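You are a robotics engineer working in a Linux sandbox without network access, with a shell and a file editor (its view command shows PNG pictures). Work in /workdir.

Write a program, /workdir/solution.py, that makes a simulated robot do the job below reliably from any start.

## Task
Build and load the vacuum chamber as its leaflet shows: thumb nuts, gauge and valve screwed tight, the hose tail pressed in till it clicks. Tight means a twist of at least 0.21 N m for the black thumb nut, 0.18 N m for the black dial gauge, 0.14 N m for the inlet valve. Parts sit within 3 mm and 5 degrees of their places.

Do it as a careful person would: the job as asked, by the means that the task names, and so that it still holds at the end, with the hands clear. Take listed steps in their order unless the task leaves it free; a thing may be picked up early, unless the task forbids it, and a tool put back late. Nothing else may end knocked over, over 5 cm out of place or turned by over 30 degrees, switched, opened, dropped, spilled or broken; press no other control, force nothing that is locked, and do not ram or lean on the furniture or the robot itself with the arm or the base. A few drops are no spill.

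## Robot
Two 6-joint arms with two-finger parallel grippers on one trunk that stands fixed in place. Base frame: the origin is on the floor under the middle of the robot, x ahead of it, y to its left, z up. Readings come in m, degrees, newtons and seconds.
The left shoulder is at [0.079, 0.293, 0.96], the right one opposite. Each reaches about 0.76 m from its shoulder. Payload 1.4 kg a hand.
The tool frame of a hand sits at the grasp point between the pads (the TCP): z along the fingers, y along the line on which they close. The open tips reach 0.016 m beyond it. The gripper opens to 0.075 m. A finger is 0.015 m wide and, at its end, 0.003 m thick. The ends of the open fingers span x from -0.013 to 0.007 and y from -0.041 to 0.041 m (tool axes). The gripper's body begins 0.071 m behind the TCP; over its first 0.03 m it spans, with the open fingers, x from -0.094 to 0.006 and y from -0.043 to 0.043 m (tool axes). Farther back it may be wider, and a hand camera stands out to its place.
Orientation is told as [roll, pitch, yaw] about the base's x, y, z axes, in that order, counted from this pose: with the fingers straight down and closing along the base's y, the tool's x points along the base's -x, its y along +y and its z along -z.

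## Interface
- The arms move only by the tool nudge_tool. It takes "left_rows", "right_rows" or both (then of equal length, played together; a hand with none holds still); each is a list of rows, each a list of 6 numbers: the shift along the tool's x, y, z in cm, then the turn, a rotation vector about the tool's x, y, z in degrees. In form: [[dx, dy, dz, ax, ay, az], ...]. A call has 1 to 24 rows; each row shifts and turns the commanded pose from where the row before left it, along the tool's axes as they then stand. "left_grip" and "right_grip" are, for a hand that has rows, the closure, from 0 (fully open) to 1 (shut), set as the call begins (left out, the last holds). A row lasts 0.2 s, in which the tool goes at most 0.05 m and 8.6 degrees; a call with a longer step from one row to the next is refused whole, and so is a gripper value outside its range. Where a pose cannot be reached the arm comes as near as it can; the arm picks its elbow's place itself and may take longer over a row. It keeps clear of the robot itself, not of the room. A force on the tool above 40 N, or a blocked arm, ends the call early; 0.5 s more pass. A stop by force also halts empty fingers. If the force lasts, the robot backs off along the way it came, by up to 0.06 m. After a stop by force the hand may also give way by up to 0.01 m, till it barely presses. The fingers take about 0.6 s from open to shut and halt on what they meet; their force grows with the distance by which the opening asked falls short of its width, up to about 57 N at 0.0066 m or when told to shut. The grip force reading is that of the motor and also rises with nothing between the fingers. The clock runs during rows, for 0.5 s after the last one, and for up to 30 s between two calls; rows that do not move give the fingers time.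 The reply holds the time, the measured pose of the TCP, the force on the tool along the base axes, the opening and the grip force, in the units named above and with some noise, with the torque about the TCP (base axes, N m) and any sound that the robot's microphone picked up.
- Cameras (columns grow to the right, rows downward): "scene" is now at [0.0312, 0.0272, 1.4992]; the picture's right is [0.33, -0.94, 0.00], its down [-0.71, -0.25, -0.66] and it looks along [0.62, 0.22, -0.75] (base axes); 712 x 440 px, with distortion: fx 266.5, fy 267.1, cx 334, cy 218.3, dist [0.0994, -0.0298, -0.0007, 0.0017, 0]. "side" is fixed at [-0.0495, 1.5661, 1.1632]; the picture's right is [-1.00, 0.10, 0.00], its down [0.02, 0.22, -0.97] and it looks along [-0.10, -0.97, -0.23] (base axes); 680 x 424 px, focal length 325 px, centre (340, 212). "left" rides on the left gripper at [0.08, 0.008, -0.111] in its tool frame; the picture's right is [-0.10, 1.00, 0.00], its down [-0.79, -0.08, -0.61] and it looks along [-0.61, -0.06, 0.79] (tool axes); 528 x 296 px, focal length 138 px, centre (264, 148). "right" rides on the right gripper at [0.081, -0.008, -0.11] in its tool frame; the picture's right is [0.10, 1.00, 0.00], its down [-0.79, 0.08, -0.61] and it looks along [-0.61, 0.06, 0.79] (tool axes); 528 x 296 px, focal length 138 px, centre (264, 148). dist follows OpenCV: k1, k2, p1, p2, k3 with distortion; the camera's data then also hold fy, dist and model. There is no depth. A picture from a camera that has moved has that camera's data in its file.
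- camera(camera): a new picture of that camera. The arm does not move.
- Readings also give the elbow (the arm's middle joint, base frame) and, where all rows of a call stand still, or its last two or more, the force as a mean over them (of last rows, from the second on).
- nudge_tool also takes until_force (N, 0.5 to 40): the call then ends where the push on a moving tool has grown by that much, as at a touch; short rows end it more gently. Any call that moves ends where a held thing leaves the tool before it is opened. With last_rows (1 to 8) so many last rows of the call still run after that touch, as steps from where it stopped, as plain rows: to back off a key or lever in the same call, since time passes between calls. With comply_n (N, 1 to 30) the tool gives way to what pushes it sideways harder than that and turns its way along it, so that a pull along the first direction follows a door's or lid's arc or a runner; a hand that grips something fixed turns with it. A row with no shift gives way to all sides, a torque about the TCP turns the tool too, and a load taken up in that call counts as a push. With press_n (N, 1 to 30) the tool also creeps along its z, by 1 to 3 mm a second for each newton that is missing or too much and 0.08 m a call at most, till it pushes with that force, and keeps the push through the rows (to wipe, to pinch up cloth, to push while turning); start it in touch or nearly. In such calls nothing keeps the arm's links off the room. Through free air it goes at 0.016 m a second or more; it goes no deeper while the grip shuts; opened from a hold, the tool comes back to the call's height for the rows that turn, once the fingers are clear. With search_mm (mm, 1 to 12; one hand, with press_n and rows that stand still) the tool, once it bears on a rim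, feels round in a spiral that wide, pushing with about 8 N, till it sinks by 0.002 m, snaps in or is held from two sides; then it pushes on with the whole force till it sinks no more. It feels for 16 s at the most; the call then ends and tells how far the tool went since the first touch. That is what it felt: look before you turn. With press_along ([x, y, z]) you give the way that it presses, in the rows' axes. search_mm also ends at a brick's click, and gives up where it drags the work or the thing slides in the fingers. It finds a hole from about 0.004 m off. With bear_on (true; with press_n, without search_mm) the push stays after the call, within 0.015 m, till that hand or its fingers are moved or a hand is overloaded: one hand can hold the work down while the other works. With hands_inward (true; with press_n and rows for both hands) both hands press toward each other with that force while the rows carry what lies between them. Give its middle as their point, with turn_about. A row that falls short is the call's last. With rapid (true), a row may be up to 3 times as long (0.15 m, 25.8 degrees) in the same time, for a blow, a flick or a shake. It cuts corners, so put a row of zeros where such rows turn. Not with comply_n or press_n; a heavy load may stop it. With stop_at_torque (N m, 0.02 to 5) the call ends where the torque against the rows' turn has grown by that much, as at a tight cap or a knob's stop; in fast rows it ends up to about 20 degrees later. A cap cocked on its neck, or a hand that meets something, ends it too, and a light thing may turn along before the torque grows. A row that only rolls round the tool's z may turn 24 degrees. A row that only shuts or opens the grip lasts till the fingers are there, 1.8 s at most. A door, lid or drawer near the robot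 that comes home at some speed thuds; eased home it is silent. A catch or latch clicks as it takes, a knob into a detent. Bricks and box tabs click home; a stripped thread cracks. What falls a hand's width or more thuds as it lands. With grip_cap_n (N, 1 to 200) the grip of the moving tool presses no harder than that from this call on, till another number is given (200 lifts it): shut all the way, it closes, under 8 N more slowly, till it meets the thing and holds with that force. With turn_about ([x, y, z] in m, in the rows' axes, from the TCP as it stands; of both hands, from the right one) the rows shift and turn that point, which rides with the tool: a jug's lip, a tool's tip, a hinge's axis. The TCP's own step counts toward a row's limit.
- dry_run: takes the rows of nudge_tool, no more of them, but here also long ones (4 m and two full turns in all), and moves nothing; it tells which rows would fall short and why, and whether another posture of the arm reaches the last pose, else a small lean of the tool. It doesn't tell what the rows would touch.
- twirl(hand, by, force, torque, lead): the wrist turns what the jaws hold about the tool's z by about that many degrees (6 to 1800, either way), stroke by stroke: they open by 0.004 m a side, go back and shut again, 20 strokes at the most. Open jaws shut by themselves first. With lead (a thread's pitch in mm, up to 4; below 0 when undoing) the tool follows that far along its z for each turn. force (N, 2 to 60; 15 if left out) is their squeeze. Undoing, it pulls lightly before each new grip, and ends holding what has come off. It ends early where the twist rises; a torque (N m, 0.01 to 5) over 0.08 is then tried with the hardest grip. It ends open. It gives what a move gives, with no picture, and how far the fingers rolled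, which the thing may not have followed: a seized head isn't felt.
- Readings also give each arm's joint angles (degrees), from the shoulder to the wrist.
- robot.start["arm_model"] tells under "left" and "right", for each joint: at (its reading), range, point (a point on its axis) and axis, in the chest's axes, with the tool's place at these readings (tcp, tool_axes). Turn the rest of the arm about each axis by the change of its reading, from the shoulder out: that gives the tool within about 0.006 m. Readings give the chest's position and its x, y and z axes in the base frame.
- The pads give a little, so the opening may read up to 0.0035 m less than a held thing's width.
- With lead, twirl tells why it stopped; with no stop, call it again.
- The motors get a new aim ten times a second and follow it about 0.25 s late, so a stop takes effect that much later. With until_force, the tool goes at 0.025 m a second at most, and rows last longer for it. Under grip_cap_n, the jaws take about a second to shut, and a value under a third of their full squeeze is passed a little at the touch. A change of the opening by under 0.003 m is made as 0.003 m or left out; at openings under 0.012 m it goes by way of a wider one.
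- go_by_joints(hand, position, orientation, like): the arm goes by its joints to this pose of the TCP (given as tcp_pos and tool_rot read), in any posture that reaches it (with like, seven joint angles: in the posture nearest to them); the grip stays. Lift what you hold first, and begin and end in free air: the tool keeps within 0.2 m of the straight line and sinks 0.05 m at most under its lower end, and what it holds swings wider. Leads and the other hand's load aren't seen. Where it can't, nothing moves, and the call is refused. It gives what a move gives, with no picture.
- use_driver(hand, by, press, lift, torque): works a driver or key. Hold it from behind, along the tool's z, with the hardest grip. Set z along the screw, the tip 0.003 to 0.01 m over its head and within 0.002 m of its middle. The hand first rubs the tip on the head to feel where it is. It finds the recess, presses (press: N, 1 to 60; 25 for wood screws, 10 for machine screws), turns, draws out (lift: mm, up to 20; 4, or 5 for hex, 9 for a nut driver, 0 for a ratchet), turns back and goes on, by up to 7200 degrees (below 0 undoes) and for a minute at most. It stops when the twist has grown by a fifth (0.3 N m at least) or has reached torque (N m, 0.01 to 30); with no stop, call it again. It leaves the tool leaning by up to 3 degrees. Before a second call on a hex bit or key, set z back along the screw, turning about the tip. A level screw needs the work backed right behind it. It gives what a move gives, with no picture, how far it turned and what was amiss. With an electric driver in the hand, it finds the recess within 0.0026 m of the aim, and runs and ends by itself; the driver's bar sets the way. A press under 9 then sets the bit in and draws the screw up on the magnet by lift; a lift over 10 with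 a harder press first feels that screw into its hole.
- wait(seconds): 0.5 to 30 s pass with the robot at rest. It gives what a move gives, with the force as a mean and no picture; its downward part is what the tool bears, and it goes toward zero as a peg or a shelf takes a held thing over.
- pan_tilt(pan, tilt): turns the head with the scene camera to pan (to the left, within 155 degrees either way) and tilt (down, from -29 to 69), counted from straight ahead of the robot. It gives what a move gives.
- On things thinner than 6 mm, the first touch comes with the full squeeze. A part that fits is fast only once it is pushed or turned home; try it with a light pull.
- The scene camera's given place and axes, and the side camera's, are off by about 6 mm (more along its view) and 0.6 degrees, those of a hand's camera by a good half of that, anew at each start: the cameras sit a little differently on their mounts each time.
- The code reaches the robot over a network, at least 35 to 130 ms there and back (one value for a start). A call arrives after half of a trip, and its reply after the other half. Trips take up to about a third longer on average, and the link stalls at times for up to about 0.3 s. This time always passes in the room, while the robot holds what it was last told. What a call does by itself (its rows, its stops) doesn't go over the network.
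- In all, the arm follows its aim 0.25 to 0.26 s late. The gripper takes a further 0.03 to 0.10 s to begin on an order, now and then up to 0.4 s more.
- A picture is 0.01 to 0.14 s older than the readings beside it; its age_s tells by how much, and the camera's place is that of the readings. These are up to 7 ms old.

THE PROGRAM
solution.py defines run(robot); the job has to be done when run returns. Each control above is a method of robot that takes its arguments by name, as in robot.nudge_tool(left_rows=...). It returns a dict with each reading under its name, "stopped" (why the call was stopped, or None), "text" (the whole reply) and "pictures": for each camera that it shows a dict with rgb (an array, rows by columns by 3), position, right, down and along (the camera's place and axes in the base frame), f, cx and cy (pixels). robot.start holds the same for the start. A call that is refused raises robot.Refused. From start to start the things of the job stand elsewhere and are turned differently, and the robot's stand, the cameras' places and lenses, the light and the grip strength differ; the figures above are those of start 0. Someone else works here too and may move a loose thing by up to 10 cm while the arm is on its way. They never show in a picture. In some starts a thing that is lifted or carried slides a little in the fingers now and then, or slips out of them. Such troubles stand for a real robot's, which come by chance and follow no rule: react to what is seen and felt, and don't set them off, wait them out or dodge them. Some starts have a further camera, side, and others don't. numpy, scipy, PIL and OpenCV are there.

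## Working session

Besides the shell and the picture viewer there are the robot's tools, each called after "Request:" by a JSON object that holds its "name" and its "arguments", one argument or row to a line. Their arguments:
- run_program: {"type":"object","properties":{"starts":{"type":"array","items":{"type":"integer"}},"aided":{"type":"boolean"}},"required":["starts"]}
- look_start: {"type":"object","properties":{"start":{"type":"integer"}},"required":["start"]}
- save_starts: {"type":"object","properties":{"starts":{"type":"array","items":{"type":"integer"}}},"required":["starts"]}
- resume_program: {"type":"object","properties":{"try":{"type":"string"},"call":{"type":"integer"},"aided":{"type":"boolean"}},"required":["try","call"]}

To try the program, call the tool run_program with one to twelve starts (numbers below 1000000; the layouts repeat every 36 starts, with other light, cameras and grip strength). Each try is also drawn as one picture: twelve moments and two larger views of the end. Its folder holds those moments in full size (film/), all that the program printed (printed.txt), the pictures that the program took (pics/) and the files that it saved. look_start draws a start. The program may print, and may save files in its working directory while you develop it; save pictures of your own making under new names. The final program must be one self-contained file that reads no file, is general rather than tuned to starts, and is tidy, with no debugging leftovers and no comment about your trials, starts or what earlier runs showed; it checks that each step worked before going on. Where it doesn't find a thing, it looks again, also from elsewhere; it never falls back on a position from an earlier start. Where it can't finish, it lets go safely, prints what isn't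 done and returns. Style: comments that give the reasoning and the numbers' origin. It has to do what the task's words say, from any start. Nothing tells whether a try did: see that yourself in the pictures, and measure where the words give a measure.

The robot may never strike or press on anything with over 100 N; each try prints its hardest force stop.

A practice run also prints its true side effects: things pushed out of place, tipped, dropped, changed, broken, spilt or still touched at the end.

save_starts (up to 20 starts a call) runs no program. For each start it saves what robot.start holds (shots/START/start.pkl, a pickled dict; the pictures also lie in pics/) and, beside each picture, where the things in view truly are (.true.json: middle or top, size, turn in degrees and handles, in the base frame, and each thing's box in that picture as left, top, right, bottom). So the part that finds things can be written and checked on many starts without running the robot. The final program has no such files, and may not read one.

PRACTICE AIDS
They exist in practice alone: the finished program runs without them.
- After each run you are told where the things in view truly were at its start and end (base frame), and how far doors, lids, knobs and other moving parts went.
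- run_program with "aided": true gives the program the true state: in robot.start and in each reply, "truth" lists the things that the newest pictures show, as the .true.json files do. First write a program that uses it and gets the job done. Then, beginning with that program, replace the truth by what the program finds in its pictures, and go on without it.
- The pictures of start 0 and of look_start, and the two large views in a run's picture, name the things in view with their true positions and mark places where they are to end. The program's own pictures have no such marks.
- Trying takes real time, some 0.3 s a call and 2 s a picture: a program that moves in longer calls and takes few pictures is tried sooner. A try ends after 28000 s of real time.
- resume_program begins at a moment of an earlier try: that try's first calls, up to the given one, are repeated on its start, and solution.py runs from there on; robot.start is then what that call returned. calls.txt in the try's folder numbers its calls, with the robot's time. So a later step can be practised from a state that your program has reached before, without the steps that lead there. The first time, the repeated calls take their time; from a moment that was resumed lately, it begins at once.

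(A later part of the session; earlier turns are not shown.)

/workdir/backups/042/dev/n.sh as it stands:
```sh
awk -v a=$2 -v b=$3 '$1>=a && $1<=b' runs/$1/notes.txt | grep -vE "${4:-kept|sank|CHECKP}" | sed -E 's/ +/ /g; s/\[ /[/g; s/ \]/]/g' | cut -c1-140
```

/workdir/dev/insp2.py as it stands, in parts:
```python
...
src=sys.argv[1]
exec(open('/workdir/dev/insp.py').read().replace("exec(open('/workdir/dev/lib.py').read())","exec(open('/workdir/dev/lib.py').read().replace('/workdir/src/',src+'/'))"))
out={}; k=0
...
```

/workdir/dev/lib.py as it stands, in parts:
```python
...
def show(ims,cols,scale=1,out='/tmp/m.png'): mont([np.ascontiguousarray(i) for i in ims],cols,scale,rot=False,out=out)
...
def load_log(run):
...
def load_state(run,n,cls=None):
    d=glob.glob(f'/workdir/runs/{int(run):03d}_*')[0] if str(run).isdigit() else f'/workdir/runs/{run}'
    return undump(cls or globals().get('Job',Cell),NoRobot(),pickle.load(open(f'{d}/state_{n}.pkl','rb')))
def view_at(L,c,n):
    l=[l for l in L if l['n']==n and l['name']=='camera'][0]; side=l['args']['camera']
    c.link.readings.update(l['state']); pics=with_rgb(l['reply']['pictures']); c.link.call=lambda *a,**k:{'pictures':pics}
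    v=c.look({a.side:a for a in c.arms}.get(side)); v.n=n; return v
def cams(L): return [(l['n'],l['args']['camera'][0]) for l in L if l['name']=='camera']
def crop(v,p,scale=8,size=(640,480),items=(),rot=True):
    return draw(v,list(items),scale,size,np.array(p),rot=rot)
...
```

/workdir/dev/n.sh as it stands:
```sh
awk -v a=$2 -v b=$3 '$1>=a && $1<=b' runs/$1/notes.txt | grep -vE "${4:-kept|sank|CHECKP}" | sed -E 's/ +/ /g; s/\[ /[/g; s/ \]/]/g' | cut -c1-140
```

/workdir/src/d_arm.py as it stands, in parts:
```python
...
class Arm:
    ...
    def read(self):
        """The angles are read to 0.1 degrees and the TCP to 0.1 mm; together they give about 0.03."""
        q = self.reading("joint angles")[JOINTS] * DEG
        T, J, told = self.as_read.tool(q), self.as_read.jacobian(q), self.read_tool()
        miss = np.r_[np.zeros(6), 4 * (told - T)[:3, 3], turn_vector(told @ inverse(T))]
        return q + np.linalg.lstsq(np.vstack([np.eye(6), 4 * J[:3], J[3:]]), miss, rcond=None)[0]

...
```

Request:
{"name": "run_program", "arguments": {
  "starts": [75,76,78,79,85,86,88,89,90,94,95],
  "aided": true
}}

```text
start 75: the program ran to its end; ended at 2689 s after 1060 calls; force stops 0; side effects: none; picture: runs/045_start75/film.png
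truly, at the start (base frame, m): chamber base middle [0.622, 0.029, 0.82], turned -93.0 degrees; flat black gasket middle [0.493, 0.371, 0.754], turned -104.0 degrees; red rim gasket middle [0.672, 0.371, 0.745], turned 175.0 degrees; clear chamber tube middle [0.583, 0.213, 0.795], turned 100.0 degrees; white blank cradle middle [0.463, 0.177, 0.75], turned -103.0 degrees; steel sinker weight middle [0.393, 0.147, 0.752], turned 111.0 degrees; chamber lid middle [0.653, -0.24, 0.76], turned -96.0 degrees; maple pen blank middle [0.52, -0.322, 0.785], turned -91.0 degrees; maple pen blank middle [0.519, -0.367, 0.785], turned -91.0 degrees; maple pen blank middle [0.518, -0.412, 0.785], turned -91.0 degrees; wide steel washer middle [0.457, -0.17, 0.767], turned -91.0 degrees; wide steel washer middle [0.456, -0.226, 0.767], turned -91.0 degrees; wide steel washer middle [0.455, -0.282, 0.767], turned -91.0 degrees; blue sealing ring middle [0.453, -0.338, 0.767], turned -91.0 degrees; blue sealing ring middle [0.452, -0.394, 0.767], turned -91.0 degrees; black thumb nut middle [0.449, 0.056, 0.747], turned 28.0 degrees
truly, at the end (base frame, m): chamber base middle [0.469, -0.014, 0.82], turned -95.0 degrees; flat black gasket middle [0.469, -0.014, 0.755], turned -152.0 degrees; red rim gasket middle [0.469, -0.014, 0.866], turned 119.0 degrees; clear chamber tube middle [0.468, -0.014, 0.812], turned 74.0 degrees; white blank cradle middle [0.468, -0.015, 0.763], turned -95.0 degrees; steel sinker weight middle [0.469, -0.015, 0.842], turned 85.0 degrees; chamber lid middle [0.481, -0.016, 0.879], turned -95.0 degrees; maple pen blank middle [0.47, 0.009, 0.797], turned -5.0 degrees; maple pen blank middle [0.465, -0.039, 0.797], turned -5.0 degrees; wide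 steel washer middle [0.542, -0.021, 0.878], turned -64.0 degrees; blue sealing ring middle [0.453, -0.338, 0.767], turned -91.0 degrees; blue sealing ring middle [0.452, -0.394, 0.767], turned -91.0 degrees; black thumb nut middle [0.416, -0.066, 0.887], turned 131.0 degrees; black thumb nut middle [0.593, -0.034, 0.747], turned -130.0 degrees; black thumb nut middle [0.426, 0.047, 0.887], turned -56.0 degrees; black dial gauge middle [0.524, -0.177, 0.787], turned -101.0 degrees
Stopped: neither hand can take the nut. Not done: nut, ring, ring, valve, gauge, tail.

start 76: the program ran to its end; ended at 1950 s after 919 calls; force stops 0; side effects: none; picture: runs/045_start76/film.png
truly, at the start (base frame, m): chamber base middle [0.479, 0.067, 0.82], turned -90.0 degrees; flat black gasket middle [0.373, 0.428, 0.754], turned -88.0 degrees; red rim gasket middle [0.621, 0.46, 0.745], turned 112.0 degrees; clear chamber tube middle [0.576, 0.284, 0.795], turned 72.0 degrees; white blank cradle middle [0.417, 0.221, 0.75], turned 128.0 degrees; steel sinker weight middle [0.332, 0.151, 0.752], turned 0.0 degrees; chamber lid middle [0.569, -0.176, 0.76], turned -88.0 degrees; maple pen blank middle [0.436, -0.239, 0.785], turned -91.0 degrees; maple pen blank middle [0.435, -0.284, 0.785], turned -91.0 degrees; maple pen blank middle [0.434, -0.329, 0.785], turned -91.0 degrees; wide steel washer middle [0.373, -0.088, 0.767], turned -91.0 degrees; wide steel washer middle [0.372, -0.144, 0.767], turned -91.0 degrees; wide steel washer middle [0.37, -0.2, 0.767], turned -91.0 degrees; blue sealing ring middle [0.369, -0.256, 0.767], turned -91.0 degrees; blue sealing ring middle [0.368, -0.312, 0.767], turned -91.0 degrees; black thumb nut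 middle [0.401, 0.299, 0.747], turned 62.0 degrees
truly, at the end (base frame, m): chamber base middle [0.408, 0.079, 0.82], turned -89.0 degrees; flat black gasket middle [0.408, 0.079, 0.755], turned -136.0 degrees; red rim gasket middle [0.408, 0.08, 0.866], turned 53.0 degrees; clear chamber tube middle [0.408, 0.079, 0.812], turned 43.0 degrees; white blank cradle middle [0.408, 0.078, 0.763], turned 91.0 degrees; steel sinker weight middle [0.408, 0.079, 0.842], turned -89.0 degrees; chamber lid middle [0.421, 0.078, 0.879], turned -89.0 degrees; maple pen blank middle [0.407, 0.102, 0.797], turned 1.0 degrees; maple pen blank middle [0.407, 0.078, 0.797], turned 1.0 degrees; maple pen blank middle [0.407, 0.053, 0.797], turned 1.0 degrees; blue sealing ring middle [0.407, 0.111, 0.886], turned -71.0 degrees; black thumb nut middle [0.482, 0.08, 0.886], turned -20.0 degrees; black thumb nut middle [0.36, 0.135, 0.886], turned -88.0 degrees; black thumb nut middle [0.361, 0.022, 0.886], turned -13.0 degrees; black dial gauge middle [0.408, 0.11, 0.917], turned -133.0 degrees; inlet valve middle [0.404, 0.044, 0.905], turned -66.0 degrees
The chamber is built and loaded.

start 78: the program ran to its end; ended at 2525 s after 1172 calls; force stops 0; side effects: none; picture: runs/045_start78/film.png
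truly, at the start (base frame, m): chamber base middle [0.552, 0.057, 0.82], turned -88.0 degrees; flat black gasket middle [0.43, 0.413, 0.754], turned -75.0 degrees; red rim gasket middle [0.704, 0.379, 0.745], turned -173.0 degrees; clear chamber tube middle [0.643, 0.232, 0.795], turned 91.0 degrees; white blank cradle middle [0.533, 0.249, 0.75], turned 71.0 degrees; steel sinker weight middle [0.36, 0.281, 0.752], turned -99.0 degrees; chamber lid middle [0.62, -0.193, 0.76], turned -108.0 degrees; maple pen blank middle [0.466, -0.293, 0.785], turned -84.0 degrees; maple pen blank middle [0.471, -0.338, 0.785], turned -84.0 degrees; maple pen blank middle [0.476, -0.383, 0.785], turned -84.0 degrees; wide steel washer middle [0.384, -0.152, 0.767], turned -84.0 degrees; wide steel washer middle [0.39, -0.207, 0.767], turned -84.0 degrees; wide steel washer middle [0.396, -0.263, 0.767], turned -84.0 degrees; blue sealing ring middle [0.409, -0.374, 0.767], turned -84.0 degrees; black thumb nut middle [0.405, 0.174, 0.747], turned 133.0 degrees; black thumb nut middle [0.344, 0.172, 0.747], turned -73.0 degrees
truly, at the end (base frame, m): chamber base middle [0.413, -0.015, 0.82], turned -84.0 degrees; flat black gasket middle [0.413, -0.015, 0.755], turned -120.0 degrees; red rim gasket middle [0.414, -0.015, 0.866], turned 133.0 degrees; clear chamber tube middle [0.413, -0.014, 0.812], turned 46.0 degrees; white blank cradle middle [0.412, -0.015, 0.763], turned -84.0 degrees; steel sinker weight middle [0.411, -0.014, 0.842], turned 96.0 degrees; chamber lid middle [0.425, -0.014, 0.879], turned -85.0 degrees; maple pen blank middle [0.409, 0.009, 0.797], turned 6.0 degrees; maple pen blank middle [0.412, -0.014, 0.797], turned 7.0 degrees; maple pen blank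 middle [0.415, -0.039, 0.797], turned 6.0 degrees; black thumb nut middle [0.36, 0.036, 0.886], turned 46.0 degrees; black thumb nut middle [0.371, -0.077, 0.886], turned -110.0 degrees; black thumb nut middle [0.487, -0.008, 0.886], turned -107.0 degrees; black dial gauge middle [0.41, 0.017, 0.917], turned -138.0 degrees; inlet valve middle [0.412, -0.05, 0.905], turned -55.0 degrees; push-in hose tail middle [0.415, -0.047, 0.943], turned -53.0 degrees
The chamber is built and loaded.

start 79: the program ran to its end; ended at 2326 s after 1151 calls; force stops 0; side effects: none; picture: runs/045_start79/film.png
truly, at the start (base frame, m): chamber base middle [0.584, 0.132, 0.82], turned -92.0 degrees; flat black gasket middle [0.489, 0.457, 0.754], turned -96.0 degrees; red rim gasket middle [0.663, 0.486, 0.745], turned 76.0 degrees; clear chamber tube middle [0.66, 0.34, 0.795], turned -90.0 degrees; white blank cradle middle [0.512, 0.283, 0.75], turned 34.0 degrees; steel sinker weight middle [0.426, 0.284, 0.752], turned 106.0 degrees; chamber lid middle [0.667, -0.13, 0.76], turned -79.0 degrees; maple pen blank middle [0.498, -0.241, 0.785], turned -84.0 degrees; maple pen blank middle [0.503, -0.285, 0.785], turned -84.0 degrees; maple pen blank middle [0.508, -0.33, 0.785], turned -84.0 degrees; wide steel washer middle [0.415, -0.099, 0.767], turned -84.0 degrees; wide steel washer middle [0.422, -0.155, 0.767], turned -84.0 degrees; wide steel washer middle [0.428, -0.21, 0.767], turned -84.0 degrees; blue sealing ring middle [0.434, -0.266, 0.767], turned -84.0 degrees; blue sealing ring middle [0.441, -0.322, 0.767], turned -84.0 degrees; black thumb nut middle [0.428, 0.146, 0.747], turned -154.0 degrees
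truly, at the end (base frame, m): chamber base middle [0.466, 0.05, 0.82], turned -89.0 degrees; flat black gasket middle [0.465, 0.05, 0.755], turned -146.0 degrees; red rim gasket middle [0.467, 0.049, 0.866], turned 18.0 degrees; clear chamber tube middle [0.466, 0.049, 0.812], turned -130.0 degrees; white blank cradle middle [0.466, 0.049, 0.763], turned -88.0 degrees; steel sinker weight middle [0.465, 0.048, 0.842], turned 92.0 degrees; chamber lid middle [0.477, 0.05, 0.879], turned -88.0 degrees; maple pen blank middle [0.465, 0.072, 0.797], turned 2.0 degrees; maple pen blank middle [0.465, 0.048, 0.797], turned 3.0 degrees; maple pen blank middle [0.467, 0.024, 0.797], turned 2.0 degrees; blue sealing ring middle [0.464, 0.082, 0.886], turned -32.0 degrees; blue sealing ring middle [0.466, 0.019, 0.886], turned -46.0 degrees; black thumb nut middle [0.42, -0.008, 0.886], turned 175.0 degrees; black thumb nut middle [0.54, 0.051, 0.886], turned 66.0 degrees; black thumb nut middle [0.417, 0.105, 0.886], turned -168.0 degrees; black dial gauge middle [0.464, 0.082, 0.917], turned -141.0 degrees
The chamber is built and loaded.

start 85: the program ran to its end; ended at 2530 s after 1128 calls; force stops 0; side effects: none; picture: runs/045_start85/film.png
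truly, at the start (base frame, m): chamber base middle [0.543, 0.103, 0.82], turned -90.0 degrees; flat black gasket middle [0.52, 0.467, 0.754], turned -110.0 degrees; red rim gasket middle [0.783, 0.441, 0.745], turned 110.0 degrees; clear chamber tube middle [0.626, 0.285, 0.795], turned 77.0 degrees; white blank cradle middle [0.723, 0.008, 0.75], turned -26.0 degrees; steel sinker weight middle [0.39, 0.434, 0.752], turned 101.0 degrees; chamber lid middle [0.663, -0.152, 0.76], turned -66.0 degrees; maple pen blank middle [0.491, -0.182, 0.785], turned -87.0 degrees; maple pen blank middle [0.493, -0.227, 0.785], turned -87.0 degrees; maple pen blank middle [0.495, -0.272, 0.785], turned -87.0 degrees; wide steel washer middle [0.418, -0.035, 0.767], turned -87.0 degrees; wide steel washer middle [0.421, -0.091, 0.767], turned -87.0 degrees; wide steel washer middle [0.424, -0.147, 0.767], turned -87.0 degrees; blue sealing ring middle [0.426, -0.203, 0.767], turned -87.0 degrees; blue sealing ring middle [0.429, -0.259, 0.767], turned -87.0 degrees; black thumb nut middle [0.728, 0.228, 0.747], turned -126.0 degrees
truly, at the end (base frame, m): chamber base middle [0.468, 0.114, 0.82], turned -86.0 degrees; flat black gasket middle [0.467, 0.113, 0.755], turned -159.0 degrees; red rim gasket middle [0.468, 0.114, 0.866], turned 75.0 degrees; clear chamber tube middle [0.467, 0.114, 0.812], turned 53.0 degrees; white blank cradle middle [0.467, 0.113, 0.763], turned -86.0 degrees; steel sinker weight middle [0.467, 0.112, 0.842], turned -86.0 degrees; chamber lid middle [0.48, 0.114, 0.879], turned -86.0 degrees; maple pen blank middle [0.466, 0.137, 0.797], turned 4.0 degrees; maple pen blank middle [0.467, 0.113, 0.797], turned -86.0 degrees; maple pen blank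 middle [0.469, 0.089, 0.797], turned 3.0 degrees; black thumb nut middle [0.417, 0.167, 0.886], turned -150.0 degrees; black thumb nut middle [0.542, 0.119, 0.886], turned -52.0 degrees; black thumb nut middle [0.424, 0.054, 0.886], turned 137.0 degrees; black dial gauge middle [0.466, 0.145, 0.917], turned -138.0 degrees; inlet valve middle [0.466, 0.08, 0.905], turned -67.0 degrees; push-in hose tail middle [0.47, 0.082, 0.943], turned -72.0 degrees
The chamber is built and loaded.

start 86: the program ran to its end; ended at 2100 s after 1013 calls; force stops 0; side effects: none; picture: runs/045_start86/film.png
truly, at the start (base frame, m): chamber base middle [0.482, 0.129, 0.82], turned -179.0 degrees; flat black gasket middle [0.35, 0.462, 0.754], turned -95.0 degrees; red rim gasket middle [0.656, 0.472, 0.745], turned 103.0 degrees; clear chamber tube middle [0.567, 0.324, 0.795], turned -174.0 degrees; white blank cradle middle [0.337, 0.307, 0.75], turned -47.0 degrees; steel sinker weight middle [0.32, 0.099, 0.752], turned 167.0 degrees; chamber lid middle [0.59, -0.152, 0.76], turned -90.0 degrees; maple pen blank middle [0.441, -0.179, 0.785], turned -90.0 degrees; maple pen blank middle [0.441, -0.224, 0.785], turned -90.0 degrees; maple pen blank middle [0.441, -0.269, 0.785], turned -90.0 degrees; wide steel washer middle [0.374, -0.03, 0.767], turned -90.0 degrees; wide steel washer middle [0.374, -0.086, 0.767], turned -90.0 degrees; wide steel washer middle [0.375, -0.142, 0.767], turned -90.0 degrees; blue sealing ring middle [0.375, -0.198, 0.767], turned -90.0 degrees; blue sealing ring middle [0.375, -0.254, 0.767], turned -90.0 degrees; black thumb nut middle [0.3, 0.0, 0.747], turned -129.0 degrees
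truly, at the end (base frame, m): chamber base middle [0.434, 0.112, 0.82], turned -179.0 degrees; flat black gasket middle [0.434, 0.111, 0.755], turned 161.0 degrees; red rim gasket middle [0.434, 0.111, 0.866], turned 71.0 degrees; clear chamber tube middle [0.435, 0.11, 0.812], turned 147.0 degrees; white blank cradle middle [0.433, 0.111, 0.763], turned 1.0 degrees; steel sinker weight middle [0.434, 0.111, 0.842], turned -180.0 degrees; chamber lid middle [0.434, 0.099, 0.879], turned -179.0 degrees; maple pen blank middle [0.457, 0.111, 0.797], turned -89.0 degrees; maple pen blank middle [0.433, 0.11, 0.797], turned -90.0 degrees; maple pen blank middle [0.409, 0.11, 0.797], turned -89.0 degrees; black thumb nut middle [0.49, 0.16, 0.886], turned -119.0 degrees; black thumb nut middle [0.377, 0.158, 0.886], turned -50.0 degrees; black thumb nut middle [0.435, 0.038, 0.886], turned 64.0 degrees; black dial gauge middle [0.466, 0.112, 0.917], turned -33.0 degrees; inlet valve middle [0.397, 0.11, 0.905], turned -83.0 degrees; push-in hose tail middle [0.402, 0.11, 0.943], turned -67.0 degrees
The chamber is built and loaded.

start 88: the program ran to its end; ended at 2113 s after 995 calls; force stops 0; side effects: none; picture: runs/045_start88/film.png
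truly, at the start (base frame, m): chamber base middle [0.48, 0.07, 0.82], turned -90.0 degrees; flat black gasket middle [0.356, 0.419, 0.754], turned -88.0 degrees; red rim gasket middle [0.621, 0.426, 0.745], turned 175.0 degrees; clear chamber tube middle [0.573, 0.255, 0.795], turned 89.0 degrees; white blank cradle middle [0.43, 0.218, 0.75], turned -65.0 degrees; steel sinker weight middle [0.319, 0.239, 0.752], turned 61.0 degrees; chamber lid middle [0.566, -0.175, 0.76], turned -90.0 degrees; maple pen blank middle [0.404, -0.287, 0.785], turned -93.0 degrees; maple pen blank middle [0.401, -0.332, 0.785], turned -93.0 degrees; maple pen blank middle [0.399, -0.377, 0.785], turned -93.0 degrees; wide steel washer middle [0.345, -0.134, 0.767], turned -93.0 degrees; wide steel washer middle [0.342, -0.19, 0.767], turned -93.0 degrees; wide steel washer middle [0.339, -0.246, 0.767], turned -93.0 degrees; blue sealing ring middle [0.337, -0.302, 0.767], turned -93.0 degrees; blue sealing ring middle [0.334, -0.358, 0.767], turned -93.0 degrees; black thumb nut middle [0.503, -0.063, 0.747], turned 6.0 degrees
truly, at the end (base frame, m): chamber base middle [0.407, 0.064, 0.82], turned -87.0 degrees; flat black gasket middle [0.407, 0.065, 0.755], turned -122.0 degrees; red rim gasket middle [0.406, 0.065, 0.866], turned 109.0 degrees; clear chamber tube middle [0.406, 0.065, 0.812], turned 63.0 degrees; white blank cradle middle [0.406, 0.064, 0.763], turned -87.0 degrees; steel sinker weight middle [0.405, 0.063, 0.842], turned -86.0 degrees; chamber lid middle [0.418, 0.065, 0.879], turned -87.0 degrees; maple pen blank middle [0.405, 0.088, 0.797], turned 3.0 degrees; maple pen blank middle [0.406, 0.065, 0.797], turned 3.0 degrees; maple pen blank middle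 [0.407, 0.041, 0.797], turned 3.0 degrees; wide steel washer middle [0.481, 0.069, 0.878], turned -49.0 degrees; black thumb nut middle [0.363, 0.005, 0.886], turned 29.0 degrees; black thumb nut middle [0.481, 0.069, 0.886], turned -116.0 degrees; black thumb nut middle [0.356, 0.118, 0.886], turned 75.0 degrees; black dial gauge middle [0.404, 0.097, 0.917], turned -140.0 degrees; inlet valve middle [0.404, 0.03, 0.905], turned -59.0 degrees
The chamber is built and loaded.

start 89: the program ran to its end; ended at 2235 s after 1005 calls; force stops 0; side effects: none; picture: runs/045_start89/film.png
truly, at the start (base frame, m): chamber base middle [0.568, 0.001, 0.82], turned -86.0 degrees; flat black gasket middle [0.404, 0.333, 0.754], turned -78.0 degrees; red rim gasket middle [0.63, 0.35, 0.745], turned -8.0 degrees; clear chamber tube middle [0.632, 0.191, 0.795], turned 159.0 degrees; white blank cradle middle [0.493, 0.213, 0.75], turned 149.0 degrees; steel sinker weight middle [0.427, 0.109, 0.752], turned 105.0 degrees; chamber lid middle [0.592, -0.323, 0.76], turned -106.0 degrees; maple pen blank middle [0.432, -0.373, 0.785], turned -94.0 degrees; maple pen blank middle [0.429, -0.417, 0.785], turned -94.0 degrees; maple pen blank middle [0.425, -0.462, 0.785], turned -94.0 degrees; wide steel washer middle [0.377, -0.218, 0.767], turned -94.0 degrees; wide steel washer middle [0.373, -0.274, 0.767], turned -94.0 degrees; wide steel washer middle [0.369, -0.33, 0.767], turned -94.0 degrees; blue sealing ring middle [0.365, -0.386, 0.767], turned -94.0 degrees; blue sealing ring middle [0.361, -0.442, 0.767], turned -94.0 degrees; black thumb nut middle [0.408, 0.19, 0.747], turned 35.0 degrees
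truly, at the end (base frame, m): chamber base middle [0.416, 0.039, 0.82], turned -90.0 degrees; flat black gasket middle [0.416, 0.04, 0.755], turned -112.0 degrees; red rim gasket middle [0.416, 0.04, 0.866], turned -58.0 degrees; clear chamber tube middle [0.416, 0.04, 0.812], turned 129.0 degrees; white blank cradle middle [0.416, 0.038, 0.763], turned 90.0 degrees; steel sinker weight middle [0.415, 0.04, 0.842], turned 89.0 degrees; chamber lid middle [0.428, 0.039, 0.879], turned -90.0 degrees; maple pen blank middle [0.415, 0.062, 0.797], turned 1.0 degrees; maple pen blank middle [0.415, 0.038, 0.797], turned 0.0 degrees; maple pen blank middle [0.416, 0.014, 0.797], turned 1.0 degrees; black thumb nut middle [0.369, -0.018, 0.886], turned -61.0 degrees; black thumb nut middle [0.369, 0.096, 0.886], turned 9.0 degrees; black thumb nut middle [0.49, 0.039, 0.886], turned 15.0 degrees; black dial gauge middle [0.415, 0.071, 0.917], turned -143.0 degrees; inlet valve middle [0.412, 0.004, 0.905], turned -49.0 degrees; push-in hose tail middle [0.415, 0.007, 0.943], turned -48.0 degrees
The chamber is built and loaded.

start 90: the program ran to its end; ended at 2352 s after 1071 calls; force stops 0; side effects: none; picture: runs/045_start90/film.png
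truly, at the start (base frame, m): chamber base middle [0.493, 0.071, 0.82], turned -142.0 degrees; flat black gasket middle [0.403, 0.406, 0.754], turned -98.0 degrees; red rim gasket middle [0.581, 0.407, 0.745], turned -112.0 degrees; clear chamber tube middle [0.51, 0.26, 0.795], turned -90.0 degrees; white blank cradle middle [0.415, 0.251, 0.75], turned -97.0 degrees; steel sinker weight middle [0.32, 0.191, 0.752], turned -77.0 degrees; chamber lid middle [0.529, -0.187, 0.76], turned -83.0 degrees; maple pen blank middle [0.332, -0.265, 0.785], turned -90.0 degrees; maple pen blank middle [0.332, -0.31, 0.785], turned -90.0 degrees; maple pen blank middle [0.332, -0.355, 0.785], turned -90.0 degrees; wide steel washer middle [0.266, -0.115, 0.767], turned -90.0 degrees; wide steel washer middle [0.266, -0.171, 0.767], turned -90.0 degrees; wide steel washer middle [0.266, -0.227, 0.767], turned -90.0 degrees; blue sealing ring middle [0.266, -0.283, 0.767], turned -90.0 degrees; blue sealing ring middle [0.266, -0.339, 0.767], turned -90.0 degrees; black thumb nut middle [0.267, 0.431, 0.747], turned 5.0 degrees
truly, at the end (base frame, m): chamber base middle [0.427, 0.011, 0.82], turned -147.0 degrees; flat black gasket middle [0.427, 0.011, 0.755], turned -144.0 degrees; red rim gasket middle [0.427, 0.013, 0.866], turned -159.0 degrees; clear chamber tube middle [0.427, 0.012, 0.812], turned -127.0 degrees; white blank cradle middle [0.426, 0.011, 0.763], turned 33.0 degrees; steel sinker weight middle [0.428, 0.011, 0.842], turned -147.0 degrees; chamber lid middle [0.434, 0.0, 0.879], turned -147.0 degrees; maple pen blank middle [0.447, 0.025, 0.797], turned -147.0 degrees; maple pen blank middle [0.426, 0.012, 0.797], turned -148.0 degrees; maple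 pen blank middle [0.406, -0.002, 0.797], turned -56.0 degrees; black thumb nut middle [0.468, -0.051, 0.886], turned -53.0 degrees; black thumb nut middle [0.449, 0.082, 0.886], turned 177.0 degrees; black thumb nut middle [0.354, 0.02, 0.886], turned 53.0 degrees; black dial gauge middle [0.454, 0.028, 0.917], turned -144.0 degrees; inlet valve middle [0.396, -0.009, 0.905], turned -58.0 degrees; push-in hose tail middle [0.4, -0.007, 0.943], turned -69.0 degrees
The chamber is built and loaded.

start 94: the program ran to its end; ended at 1695 s after 683 calls; force stops 0; side effects: none; picture: runs/045_start94/film.png
truly, at the start (base frame, m): chamber base middle [0.53, 0.12, 0.82], turned -90.0 degrees; flat black gasket middle [0.46, 0.488, 0.754], turned -93.0 degrees; red rim gasket middle [0.735, 0.44, 0.745], turned 9.0 degrees; clear chamber tube middle [0.609, 0.285, 0.795], turned -99.0 degrees; white blank cradle middle [0.461, 0.306, 0.75], turned 98.0 degrees; steel sinker weight middle [0.372, 0.335, 0.752], turned 2.0 degrees; chamber lid middle [0.629, -0.083, 0.76], turned -96.0 degrees; maple pen blank middle [0.461, -0.198, 0.785], turned -100.0 degrees; maple pen blank middle [0.453, -0.242, 0.785], turned -100.0 degrees; maple pen blank middle [0.446, -0.286, 0.785], turned -100.0 degrees; wide steel washer middle [0.421, -0.039, 0.767], turned -100.0 degrees; wide steel washer middle [0.412, -0.094, 0.767], turned -100.0 degrees; wide steel washer middle [0.402, -0.149, 0.767], turned -100.0 degrees; blue sealing ring middle [0.393, -0.204, 0.767], turned -100.0 degrees; blue sealing ring middle [0.383, -0.259, 0.767], turned -100.0 degrees; black thumb nut middle [0.395, 0.237, 0.747], turned 61.0 degrees
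truly, at the end (base frame, m): chamber base middle [0.417, 0.111, 0.82], turned -86.0 degrees; flat black gasket middle [0.417, 0.111, 0.755], turned -155.0 degrees; red rim gasket middle [0.415, 0.112, 0.866], turned -46.0 degrees; clear chamber tube middle [0.416, 0.111, 0.812], turned -136.0 degrees; white blank cradle middle [0.416, 0.11, 0.763], turned 94.0 degrees; steel sinker weight middle [0.416, 0.111, 0.842], turned -86.0 degrees; chamber lid middle [0.428, 0.111, 0.879], turned -86.0 degrees; maple pen blank middle [0.414, 0.134, 0.797], turned 4.0 degrees; maple pen blank middle [0.416, 0.11, 0.797], turned 5.0 degrees; maple pen blank middle [0.418, 0.086, 0.797], turned 5.0 degrees; wide steel washer middle [0.421, -0.039, 0.767], turned -100.0 degrees; wide steel washer middle [0.412, -0.094, 0.767], turned -100.0 degrees; wide steel washer middle [0.402, -0.149, 0.767], turned -100.0 degrees; blue sealing ring middle [0.393, -0.204, 0.767], turned -100.0 degrees; blue sealing ring middle [0.383, -0.259, 0.767], turned -100.0 degrees; black thumb nut middle [0.395, 0.237, 0.747], turned 61.0 degrees
Stopped: neither hand can take the lid. Not done: lid, washer, washer, washer, nut, nut, nut, ring, ring, valve, gauge, tail.

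start 95: the program ran to its end; ended at 2473 s after 1238 calls; force stops 0; side effects: none; picture: runs/045_start95/film.png
truly, at the start (base frame, m): chamber base middle [0.497, 0.081, 0.82], turned -90.0 degrees; flat black gasket middle [0.398, 0.38, 0.754], turned -85.0 degrees; red rim gasket middle [0.581, 0.402, 0.745], turned 88.0 degrees; clear chamber tube middle [0.597, 0.248, 0.795], turned -91.0 degrees; white blank cradle middle [0.696, 0.037, 0.75], turned 83.0 degrees; steel sinker weight middle [0.389, 0.256, 0.752], turned -135.0 degrees; chamber lid middle [0.622, -0.094, 0.76], turned -90.0 degrees; maple pen blank middle [0.492, -0.21, 0.785], turned -90.0 degrees; maple pen blank middle [0.492, -0.255, 0.785], turned -90.0 degrees; maple pen blank middle [0.491, -0.3, 0.785], turned -90.0 degrees; wide steel washer middle [0.427, -0.059, 0.767], turned -90.0 degrees; wide steel washer middle [0.427, -0.115, 0.767], turned -90.0 degrees; wide steel washer middle [0.426, -0.171, 0.767], turned -90.0 degrees; blue sealing ring middle [0.426, -0.227, 0.767], turned -90.0 degrees; blue sealing ring middle [0.425, -0.283, 0.767], turned -90.0 degrees; black thumb nut middle [0.479, 0.217, 0.747], turned 111.0 degrees
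truly, at the end (base frame, m): chamber base middle [0.418, 0.087, 0.82], turned -91.0 degrees; flat black gasket middle [0.418, 0.088, 0.755], turned -127.0 degrees; red rim gasket middle [0.417, 0.088, 0.866], turned 46.0 degrees; clear chamber tube middle [0.417, 0.087, 0.812], turned -133.0 degrees; white blank cradle middle [0.417, 0.086, 0.763], turned 89.0 degrees; steel sinker weight middle [0.416, 0.088, 0.842], turned 89.0 degrees; chamber lid middle [0.43, 0.086, 0.879], turned -92.0 degrees; maple pen blank middle [0.418, 0.11, 0.797], turned -1.0 degrees; maple pen blank middle [0.417, 0.086, 0.797], turned -1.0 degrees; maple pen blank middle [0.417, 0.062, 0.797], turned -1.0 degrees; blue sealing ring middle [0.418, 0.118, 0.886], turned -57.0 degrees; black thumb nut middle [0.371, 0.144, 0.886], turned 28.0 degrees; black thumb nut middle [0.369, 0.031, 0.886], turned 32.0 degrees; black thumb nut middle [0.492, 0.085, 0.886], turned 148.0 degrees; black dial gauge middle [0.418, 0.118, 0.917], turned -133.0 degrees; inlet valve middle [0.412, 0.053, 0.905], turned -72.0 degrees
The chamber is built and loaded.
```

```bash
cd /workdir; for s in 75 76 78 79 85 86 88 89 90 94 95; do echo "== $s"; grep -E "FAILED|left the tool; the|DRAW|ASIDE|SLID" runs/045_start$s/notes.txt | grep -v "~" | cut -c1-135 | head -14; done
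```

```text
== 75
  36 ASIDE nut left 0.50 0.86 18.00 [449.3  54.3 739.9] yaw 0.0 tilt 0.0 [388.8 260.  740. ] yaw 80.0 tilt 0.0
  53 ASIDE nut right 0.45 0.75 18.00 [453.6 -32.1 739.9] yaw -0.0 tilt 0.0 [ 388.8 -160.   740. ] yaw 110.0 tilt 0.0
 471 FAILED the red gasket does not go into its seat
 733 FAILED the nut is not where it was
 798 FAILED the nut is not where it was
 843 FAILED neither hand can take the nut
 859 FAILED neither hand can take the nut
 904 FAILED neither hand can take the nut
 953 ASIDE nut right 2.01 3.03 6.00 [ 520.4 -190.9  764.9] yaw 73.4 tilt 28.1 [ 609.8 -130.   740. ] yaw 0.0 tilt 0.0
 962 FAILED the fingers closed to 22.7 mm on the nut
 970 FAILED no clear way for the right arm
1020 ASIDE nut right 2.64 5.47 30.00 [ 522.6 -190.   764.9] yaw 78.3 tilt 28.1 [398.  146.9 743.9] yaw 60.0 tilt 28.0
1020 FAILED no clear way for the right arm
1054 FAILED neither hand can take the nut
== 76
  36 ASIDE sinker left 1.23 2.01 18.00 [331.6 154.1 739.8] yaw 0.4 tilt 0.0 [315.5 290.  740. ] yaw 90.0 tilt 0.0
== 78
 117 FAILED the left arm was stopped: stopped in row 9 (left hand): the held thing left the tool; the commanded pose is now the measure
 801 FAILED the right arm was stopped: stopped in row 12 (right hand): the held thing left the tool; the commanded pose is now the meas
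 877 FAILED the ring is not where it was
== 79
  36 ASIDE nut left 0.57 0.94 18.00 [430.3 144.6 739.9] yaw -0.0 tilt 0.0 [388.8 190.  740. ] yaw 70.0 tilt 0.0
  52 ASIDE nut left 0.54 0.94 18.00 [452.7  10.6 739.9] yaw -0.0 tilt 0.0 [388.8 380.  740. ] yaw 100.0 tilt 0.0
 139 FAILED the left arm was stopped: stopped in row 9 (left hand): the held thing left the tool; the commanded pose is now the measure
 744 FAILED the left arm was stopped: stopped in row 7 (left hand): the held thing left the tool; the commanded pose is now the measure
 844 FAILED the right arm was stopped: out of reach
 858     SLID
== 85
  36 ASIDE nut left 0.52 0.86 18.00 [398.8 121.7 739.7] yaw -0.0 tilt 0.0 [384.8 280.  740. ] yaw 90.0 tilt 0.0
 111 DRAW cradle right 5.91 [-70.   0.   0.] [21.77 78.02 47.91  4.64 86.46 87.37]
 144 DRAW cradle right 5.69 [-70.   0.   0.] [21.92 77.82 48.34  4.42 86.46 87.37]
 159 ASIDE cradle left 3.82 6.76 42.00 [647.8   6.7 740.1] yaw 155.5 tilt 0.0 [430.4 340.  740. ] yaw 0.0 tilt 0.0
 256 ASIDE blank right 0.78 9.37 30.00 [ 492.6 -226.6  744.8] yaw -87.2 tilt 0.0 [564.1 -20.  740. ] yaw 120.0 tilt 0.0
 430 DRAW red gasket left 4.68 [-100.    0.    0.] [ -6.9   80.38  50.42  -5.43  93.64 -87.42]
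 800 FAILED the left arm was stopped: stopped in row 12 (left hand): the held thing left the tool; the commanded pose is now the measur
== 86
  36 ASIDE sinker left 0.71 0.91 12.00 [322.1  97.5 740.7] yaw 167.1 tilt 0.0 [505.5 470.  740. ] yaw 30.0 tilt 0.0
  56 ASIDE nut right 0.64 0.86 18.00 [324.1 165.7 739.9] yaw 0.0 tilt 0.0 [290. -70. 740.] yaw 140.0 tilt 0.0
 296 FAILED the sinker is not where it was
 521     SLID
 524     SLID
== 88
  36 ASIDE nut right 0.43 0.71 18.00 [305.2 127.4 740. ] yaw -0.0 tilt 0.0 [ 490. -300.  740.] yaw 60.0 tilt 0.0
 230     SLID
 247 FAILED the blank does not go into its seat
 611 FAILED the nut is not where it was
 775 FAILED the right arm was stopped: stopped in row 5 (right hand): the held thing left the tool; the commanded pose is now the measu
== 89
  36 ASIDE sinker left 0.60 0.90 18.00 [427.  111.6 739.9] yaw 104.5 tilt 0.0 [533.5 280.  740. ] yaw 30.0 tilt 0.0
== 90
 101 ASIDE cradle left 2.51 5.70 0.00 [412.5 252.3 740. ] yaw 83.6 tilt 0.0 [400. 190. 740.] yaw -30.0 tilt 0.0
 472     SLID
 478     SLID
 958 FAILED no clear way for the right arm
 980 FAILED the left arm was stopped: stopped in row 1 (left hand): the held thing left the tool; the commanded pose is now the measure
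== 94
  36 ASIDE nut left 0.38 0.58 18.00 [380.   53.6 740.1] yaw 0.0 tilt 0.0 [336.8 -60.  740. ] yaw 40.0 tilt 0.0
 430 FAILED the right arm was stopped: out of reach
 437 FAILED the lid meets something on its way down
 451 FAILED the lid is not where it was
 500 FAILED the lid is not where it was
 549 FAILED the lid is not where it was
 588 FAILED neither hand can take the lid
 623 FAILED neither hand can take the lid
 662 FAILED neither hand can take the lid
 680 FAILED neither hand can take the lid
== 95
  36 ASIDE nut left 0.42 0.63 18.00 [352.3  75.4 740. ] yaw 0.0 tilt 0.0 [336.8 -70.  740. ] yaw 40.0 tilt 0.0
 119 ASIDE cradle left 11.12 15.16 47.00 [695.1  39.1 740. ] yaw 83.2 tilt 0.0 [592.4  40.  740. ] yaw 120.0 tilt 0.0
 234 FAILED the cradle does not go into its seat
 334 FAILED the cradle does not go into its seat
```

```bash
cd /workdir && bash dev/n.sh 045_start75 728 1060 "stops so|jogged|sank|anchor|watch|sightings|CHECK" | cut -c1-150 | awk '{k=$2; if(k=="inspected"){r=$0; sub(/^[^\]]*\]/,"",r); if(r!=prev) print; prev=r} else {prev=""; print}}' | head -60; rm -f /tmp/m.png; cat > /tmp/t2.py <<'EOF'
exec(open('/workdir/dev/lib.py').read())
run='045_start75'; L=load_log(run); c=load_state(run,733); last=None
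for l in L:
    for t in l['reply'].get('truth') or []:
        if t['name']=='black thumb nut' and t['centre'][2]<.8 and t['centre'][0]>.5:
            k=(tuple(t['centre']),t['tilt'])
            if k!=last: print(l['n'],k); last=k
ims=[]
for n,s in cams(L):
    if 732<n<770:
        v=view_at(L,c,n); ims.append(crop(v,[.593,-.034,.747],2,(400,300),rot=False)); cv2.putText(ims[-1],f'{n}{s}',(5,20),0,.6,(255,255,0),2)
show(ims[:12],4)
EOF
python /tmp/t2.py
```

```text
 730 PLAN nut right 1.12 36.00 30.00
 733 sight nut [17.07 -3.63 0.48] 5.00 0.16 0.81
 733 FAILED the nut is not where it was
 743 inspected nut [636.27 -113.32 740.] 0.02 [626.7 -92.8 753.6] yaw -135.4 tilt 90.0
 752 inspected nut [520. -147. 758.62] 0.39 [529.8 -169.5 776.5] yaw 149.7 tilt 104.9
 796 PLAN nut right 1.12 36.00 30.00
 798 sight nut [1.77 -4.66 0.33] -5.00 0.18 0.81
 798 FAILED the nut is not where it was
 806 inspected nut [636.27 -113.32 740.] 0.08 [661.1 -131. 753.7] yaw 165.6 tilt 90.1
 814 inspected nut [520. -147. 758.62] 0.48 [525.4 -181.2 768.2] yaw 151.6 tilt 109.3
 843 FAILED neither hand can take the nut
 850 inspected nut [519.36 -177.14 758.62] 0.47 [511.3 -184. 763.6] yaw 30.1 tilt 27.6
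 859 inspected nut [517. -147. 758.62] 0.50 [527. -179.5 766.] yaw 177.1 tilt 99.3
 859 FAILED neither hand can take the nut
 867 inspected nut [519.58 -177.85 758.62] 0.49 [526.4 -179.4 771.7] yaw -150.8 tilt 101.5
 904 FAILED neither hand can take the nut
 910 inspected nut [519.84 -183.07 758.62] 0.46 [520.4 -190.9 764.9] yaw 73.4 tilt 28.1
 953 ASIDE nut right 2.01 3.03 6.00 [520.4 -190.9 764.9] yaw 73.4 tilt 28.1 [609.8 -130. 740.] yaw 0.0 tilt 0.0
 953 no way right 0.02
 953 no way right 0.02
 956 sight nut [2.2 0.92 0.03] 4.97 0.55 0.29
 958 sight nut [1.29 6.97 0.04] 0.35 1.00 0.10
 961 at grasp [-0.06 0.18 -0.35] [0.05 -0.23 0.11]
 962 opening 22.70 35.5
 962 FAILED the fingers closed to 22.7 mm on the nut
 966 no way right 0.02
 966 no way right 0.01
 966 no way right 0.02
 966 no way right 0.01
 966 no way right 0.02
 966 no way right 0.01
 966 no way right 0.02
 966 no way right 0.01
 966 no way right 0.02
 966 no way right 0.01
 966 no way right 0.02
 966 no way right 0.01
 966 no way right 0.02
 966 no way right 0.01
 966 no way right 0.02
 966 no way right 0.01
 966 no way right 0.02
 966 no way right 0.01
 966 no way right 0.02
 966 no way right 0.01
 966 no way right 0.02
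 966 no way right 0.01
 966 no way right 0.02
 966 no way right 0.01
 968 inspected nut [523.34 -186.46 758.62] 0.00 [522.6 -190. 764.9] yaw 78.3 tilt 28.1
 970 no way right 0.02
 970 no way right 0.01
 970 FAILED no clear way for the right arm
 977 inspected nut [523.34 -186.46 758.62] 0.30 [526.3 -179.3 758.4] yaw -0.0 tilt 0.2
1010 inspected nut [550. -129. 740.] 0.44 [514.4 -146. 769.7] yaw 72.2 tilt 107.7
1020 ASIDE nut right 2.64 5.47 30.00 [522.6 -190. 764.9] yaw 78.3 tilt 28.1 [398. 146.9 743.9] yaw 60.0 tilt 28.0
1020 no way right 0.02
1020 no way right 0.02
1020 no way right 0.01
1020 FAILED no clear way for the right arm
747 ((0.593, -0.034, 0.747), 0)
```

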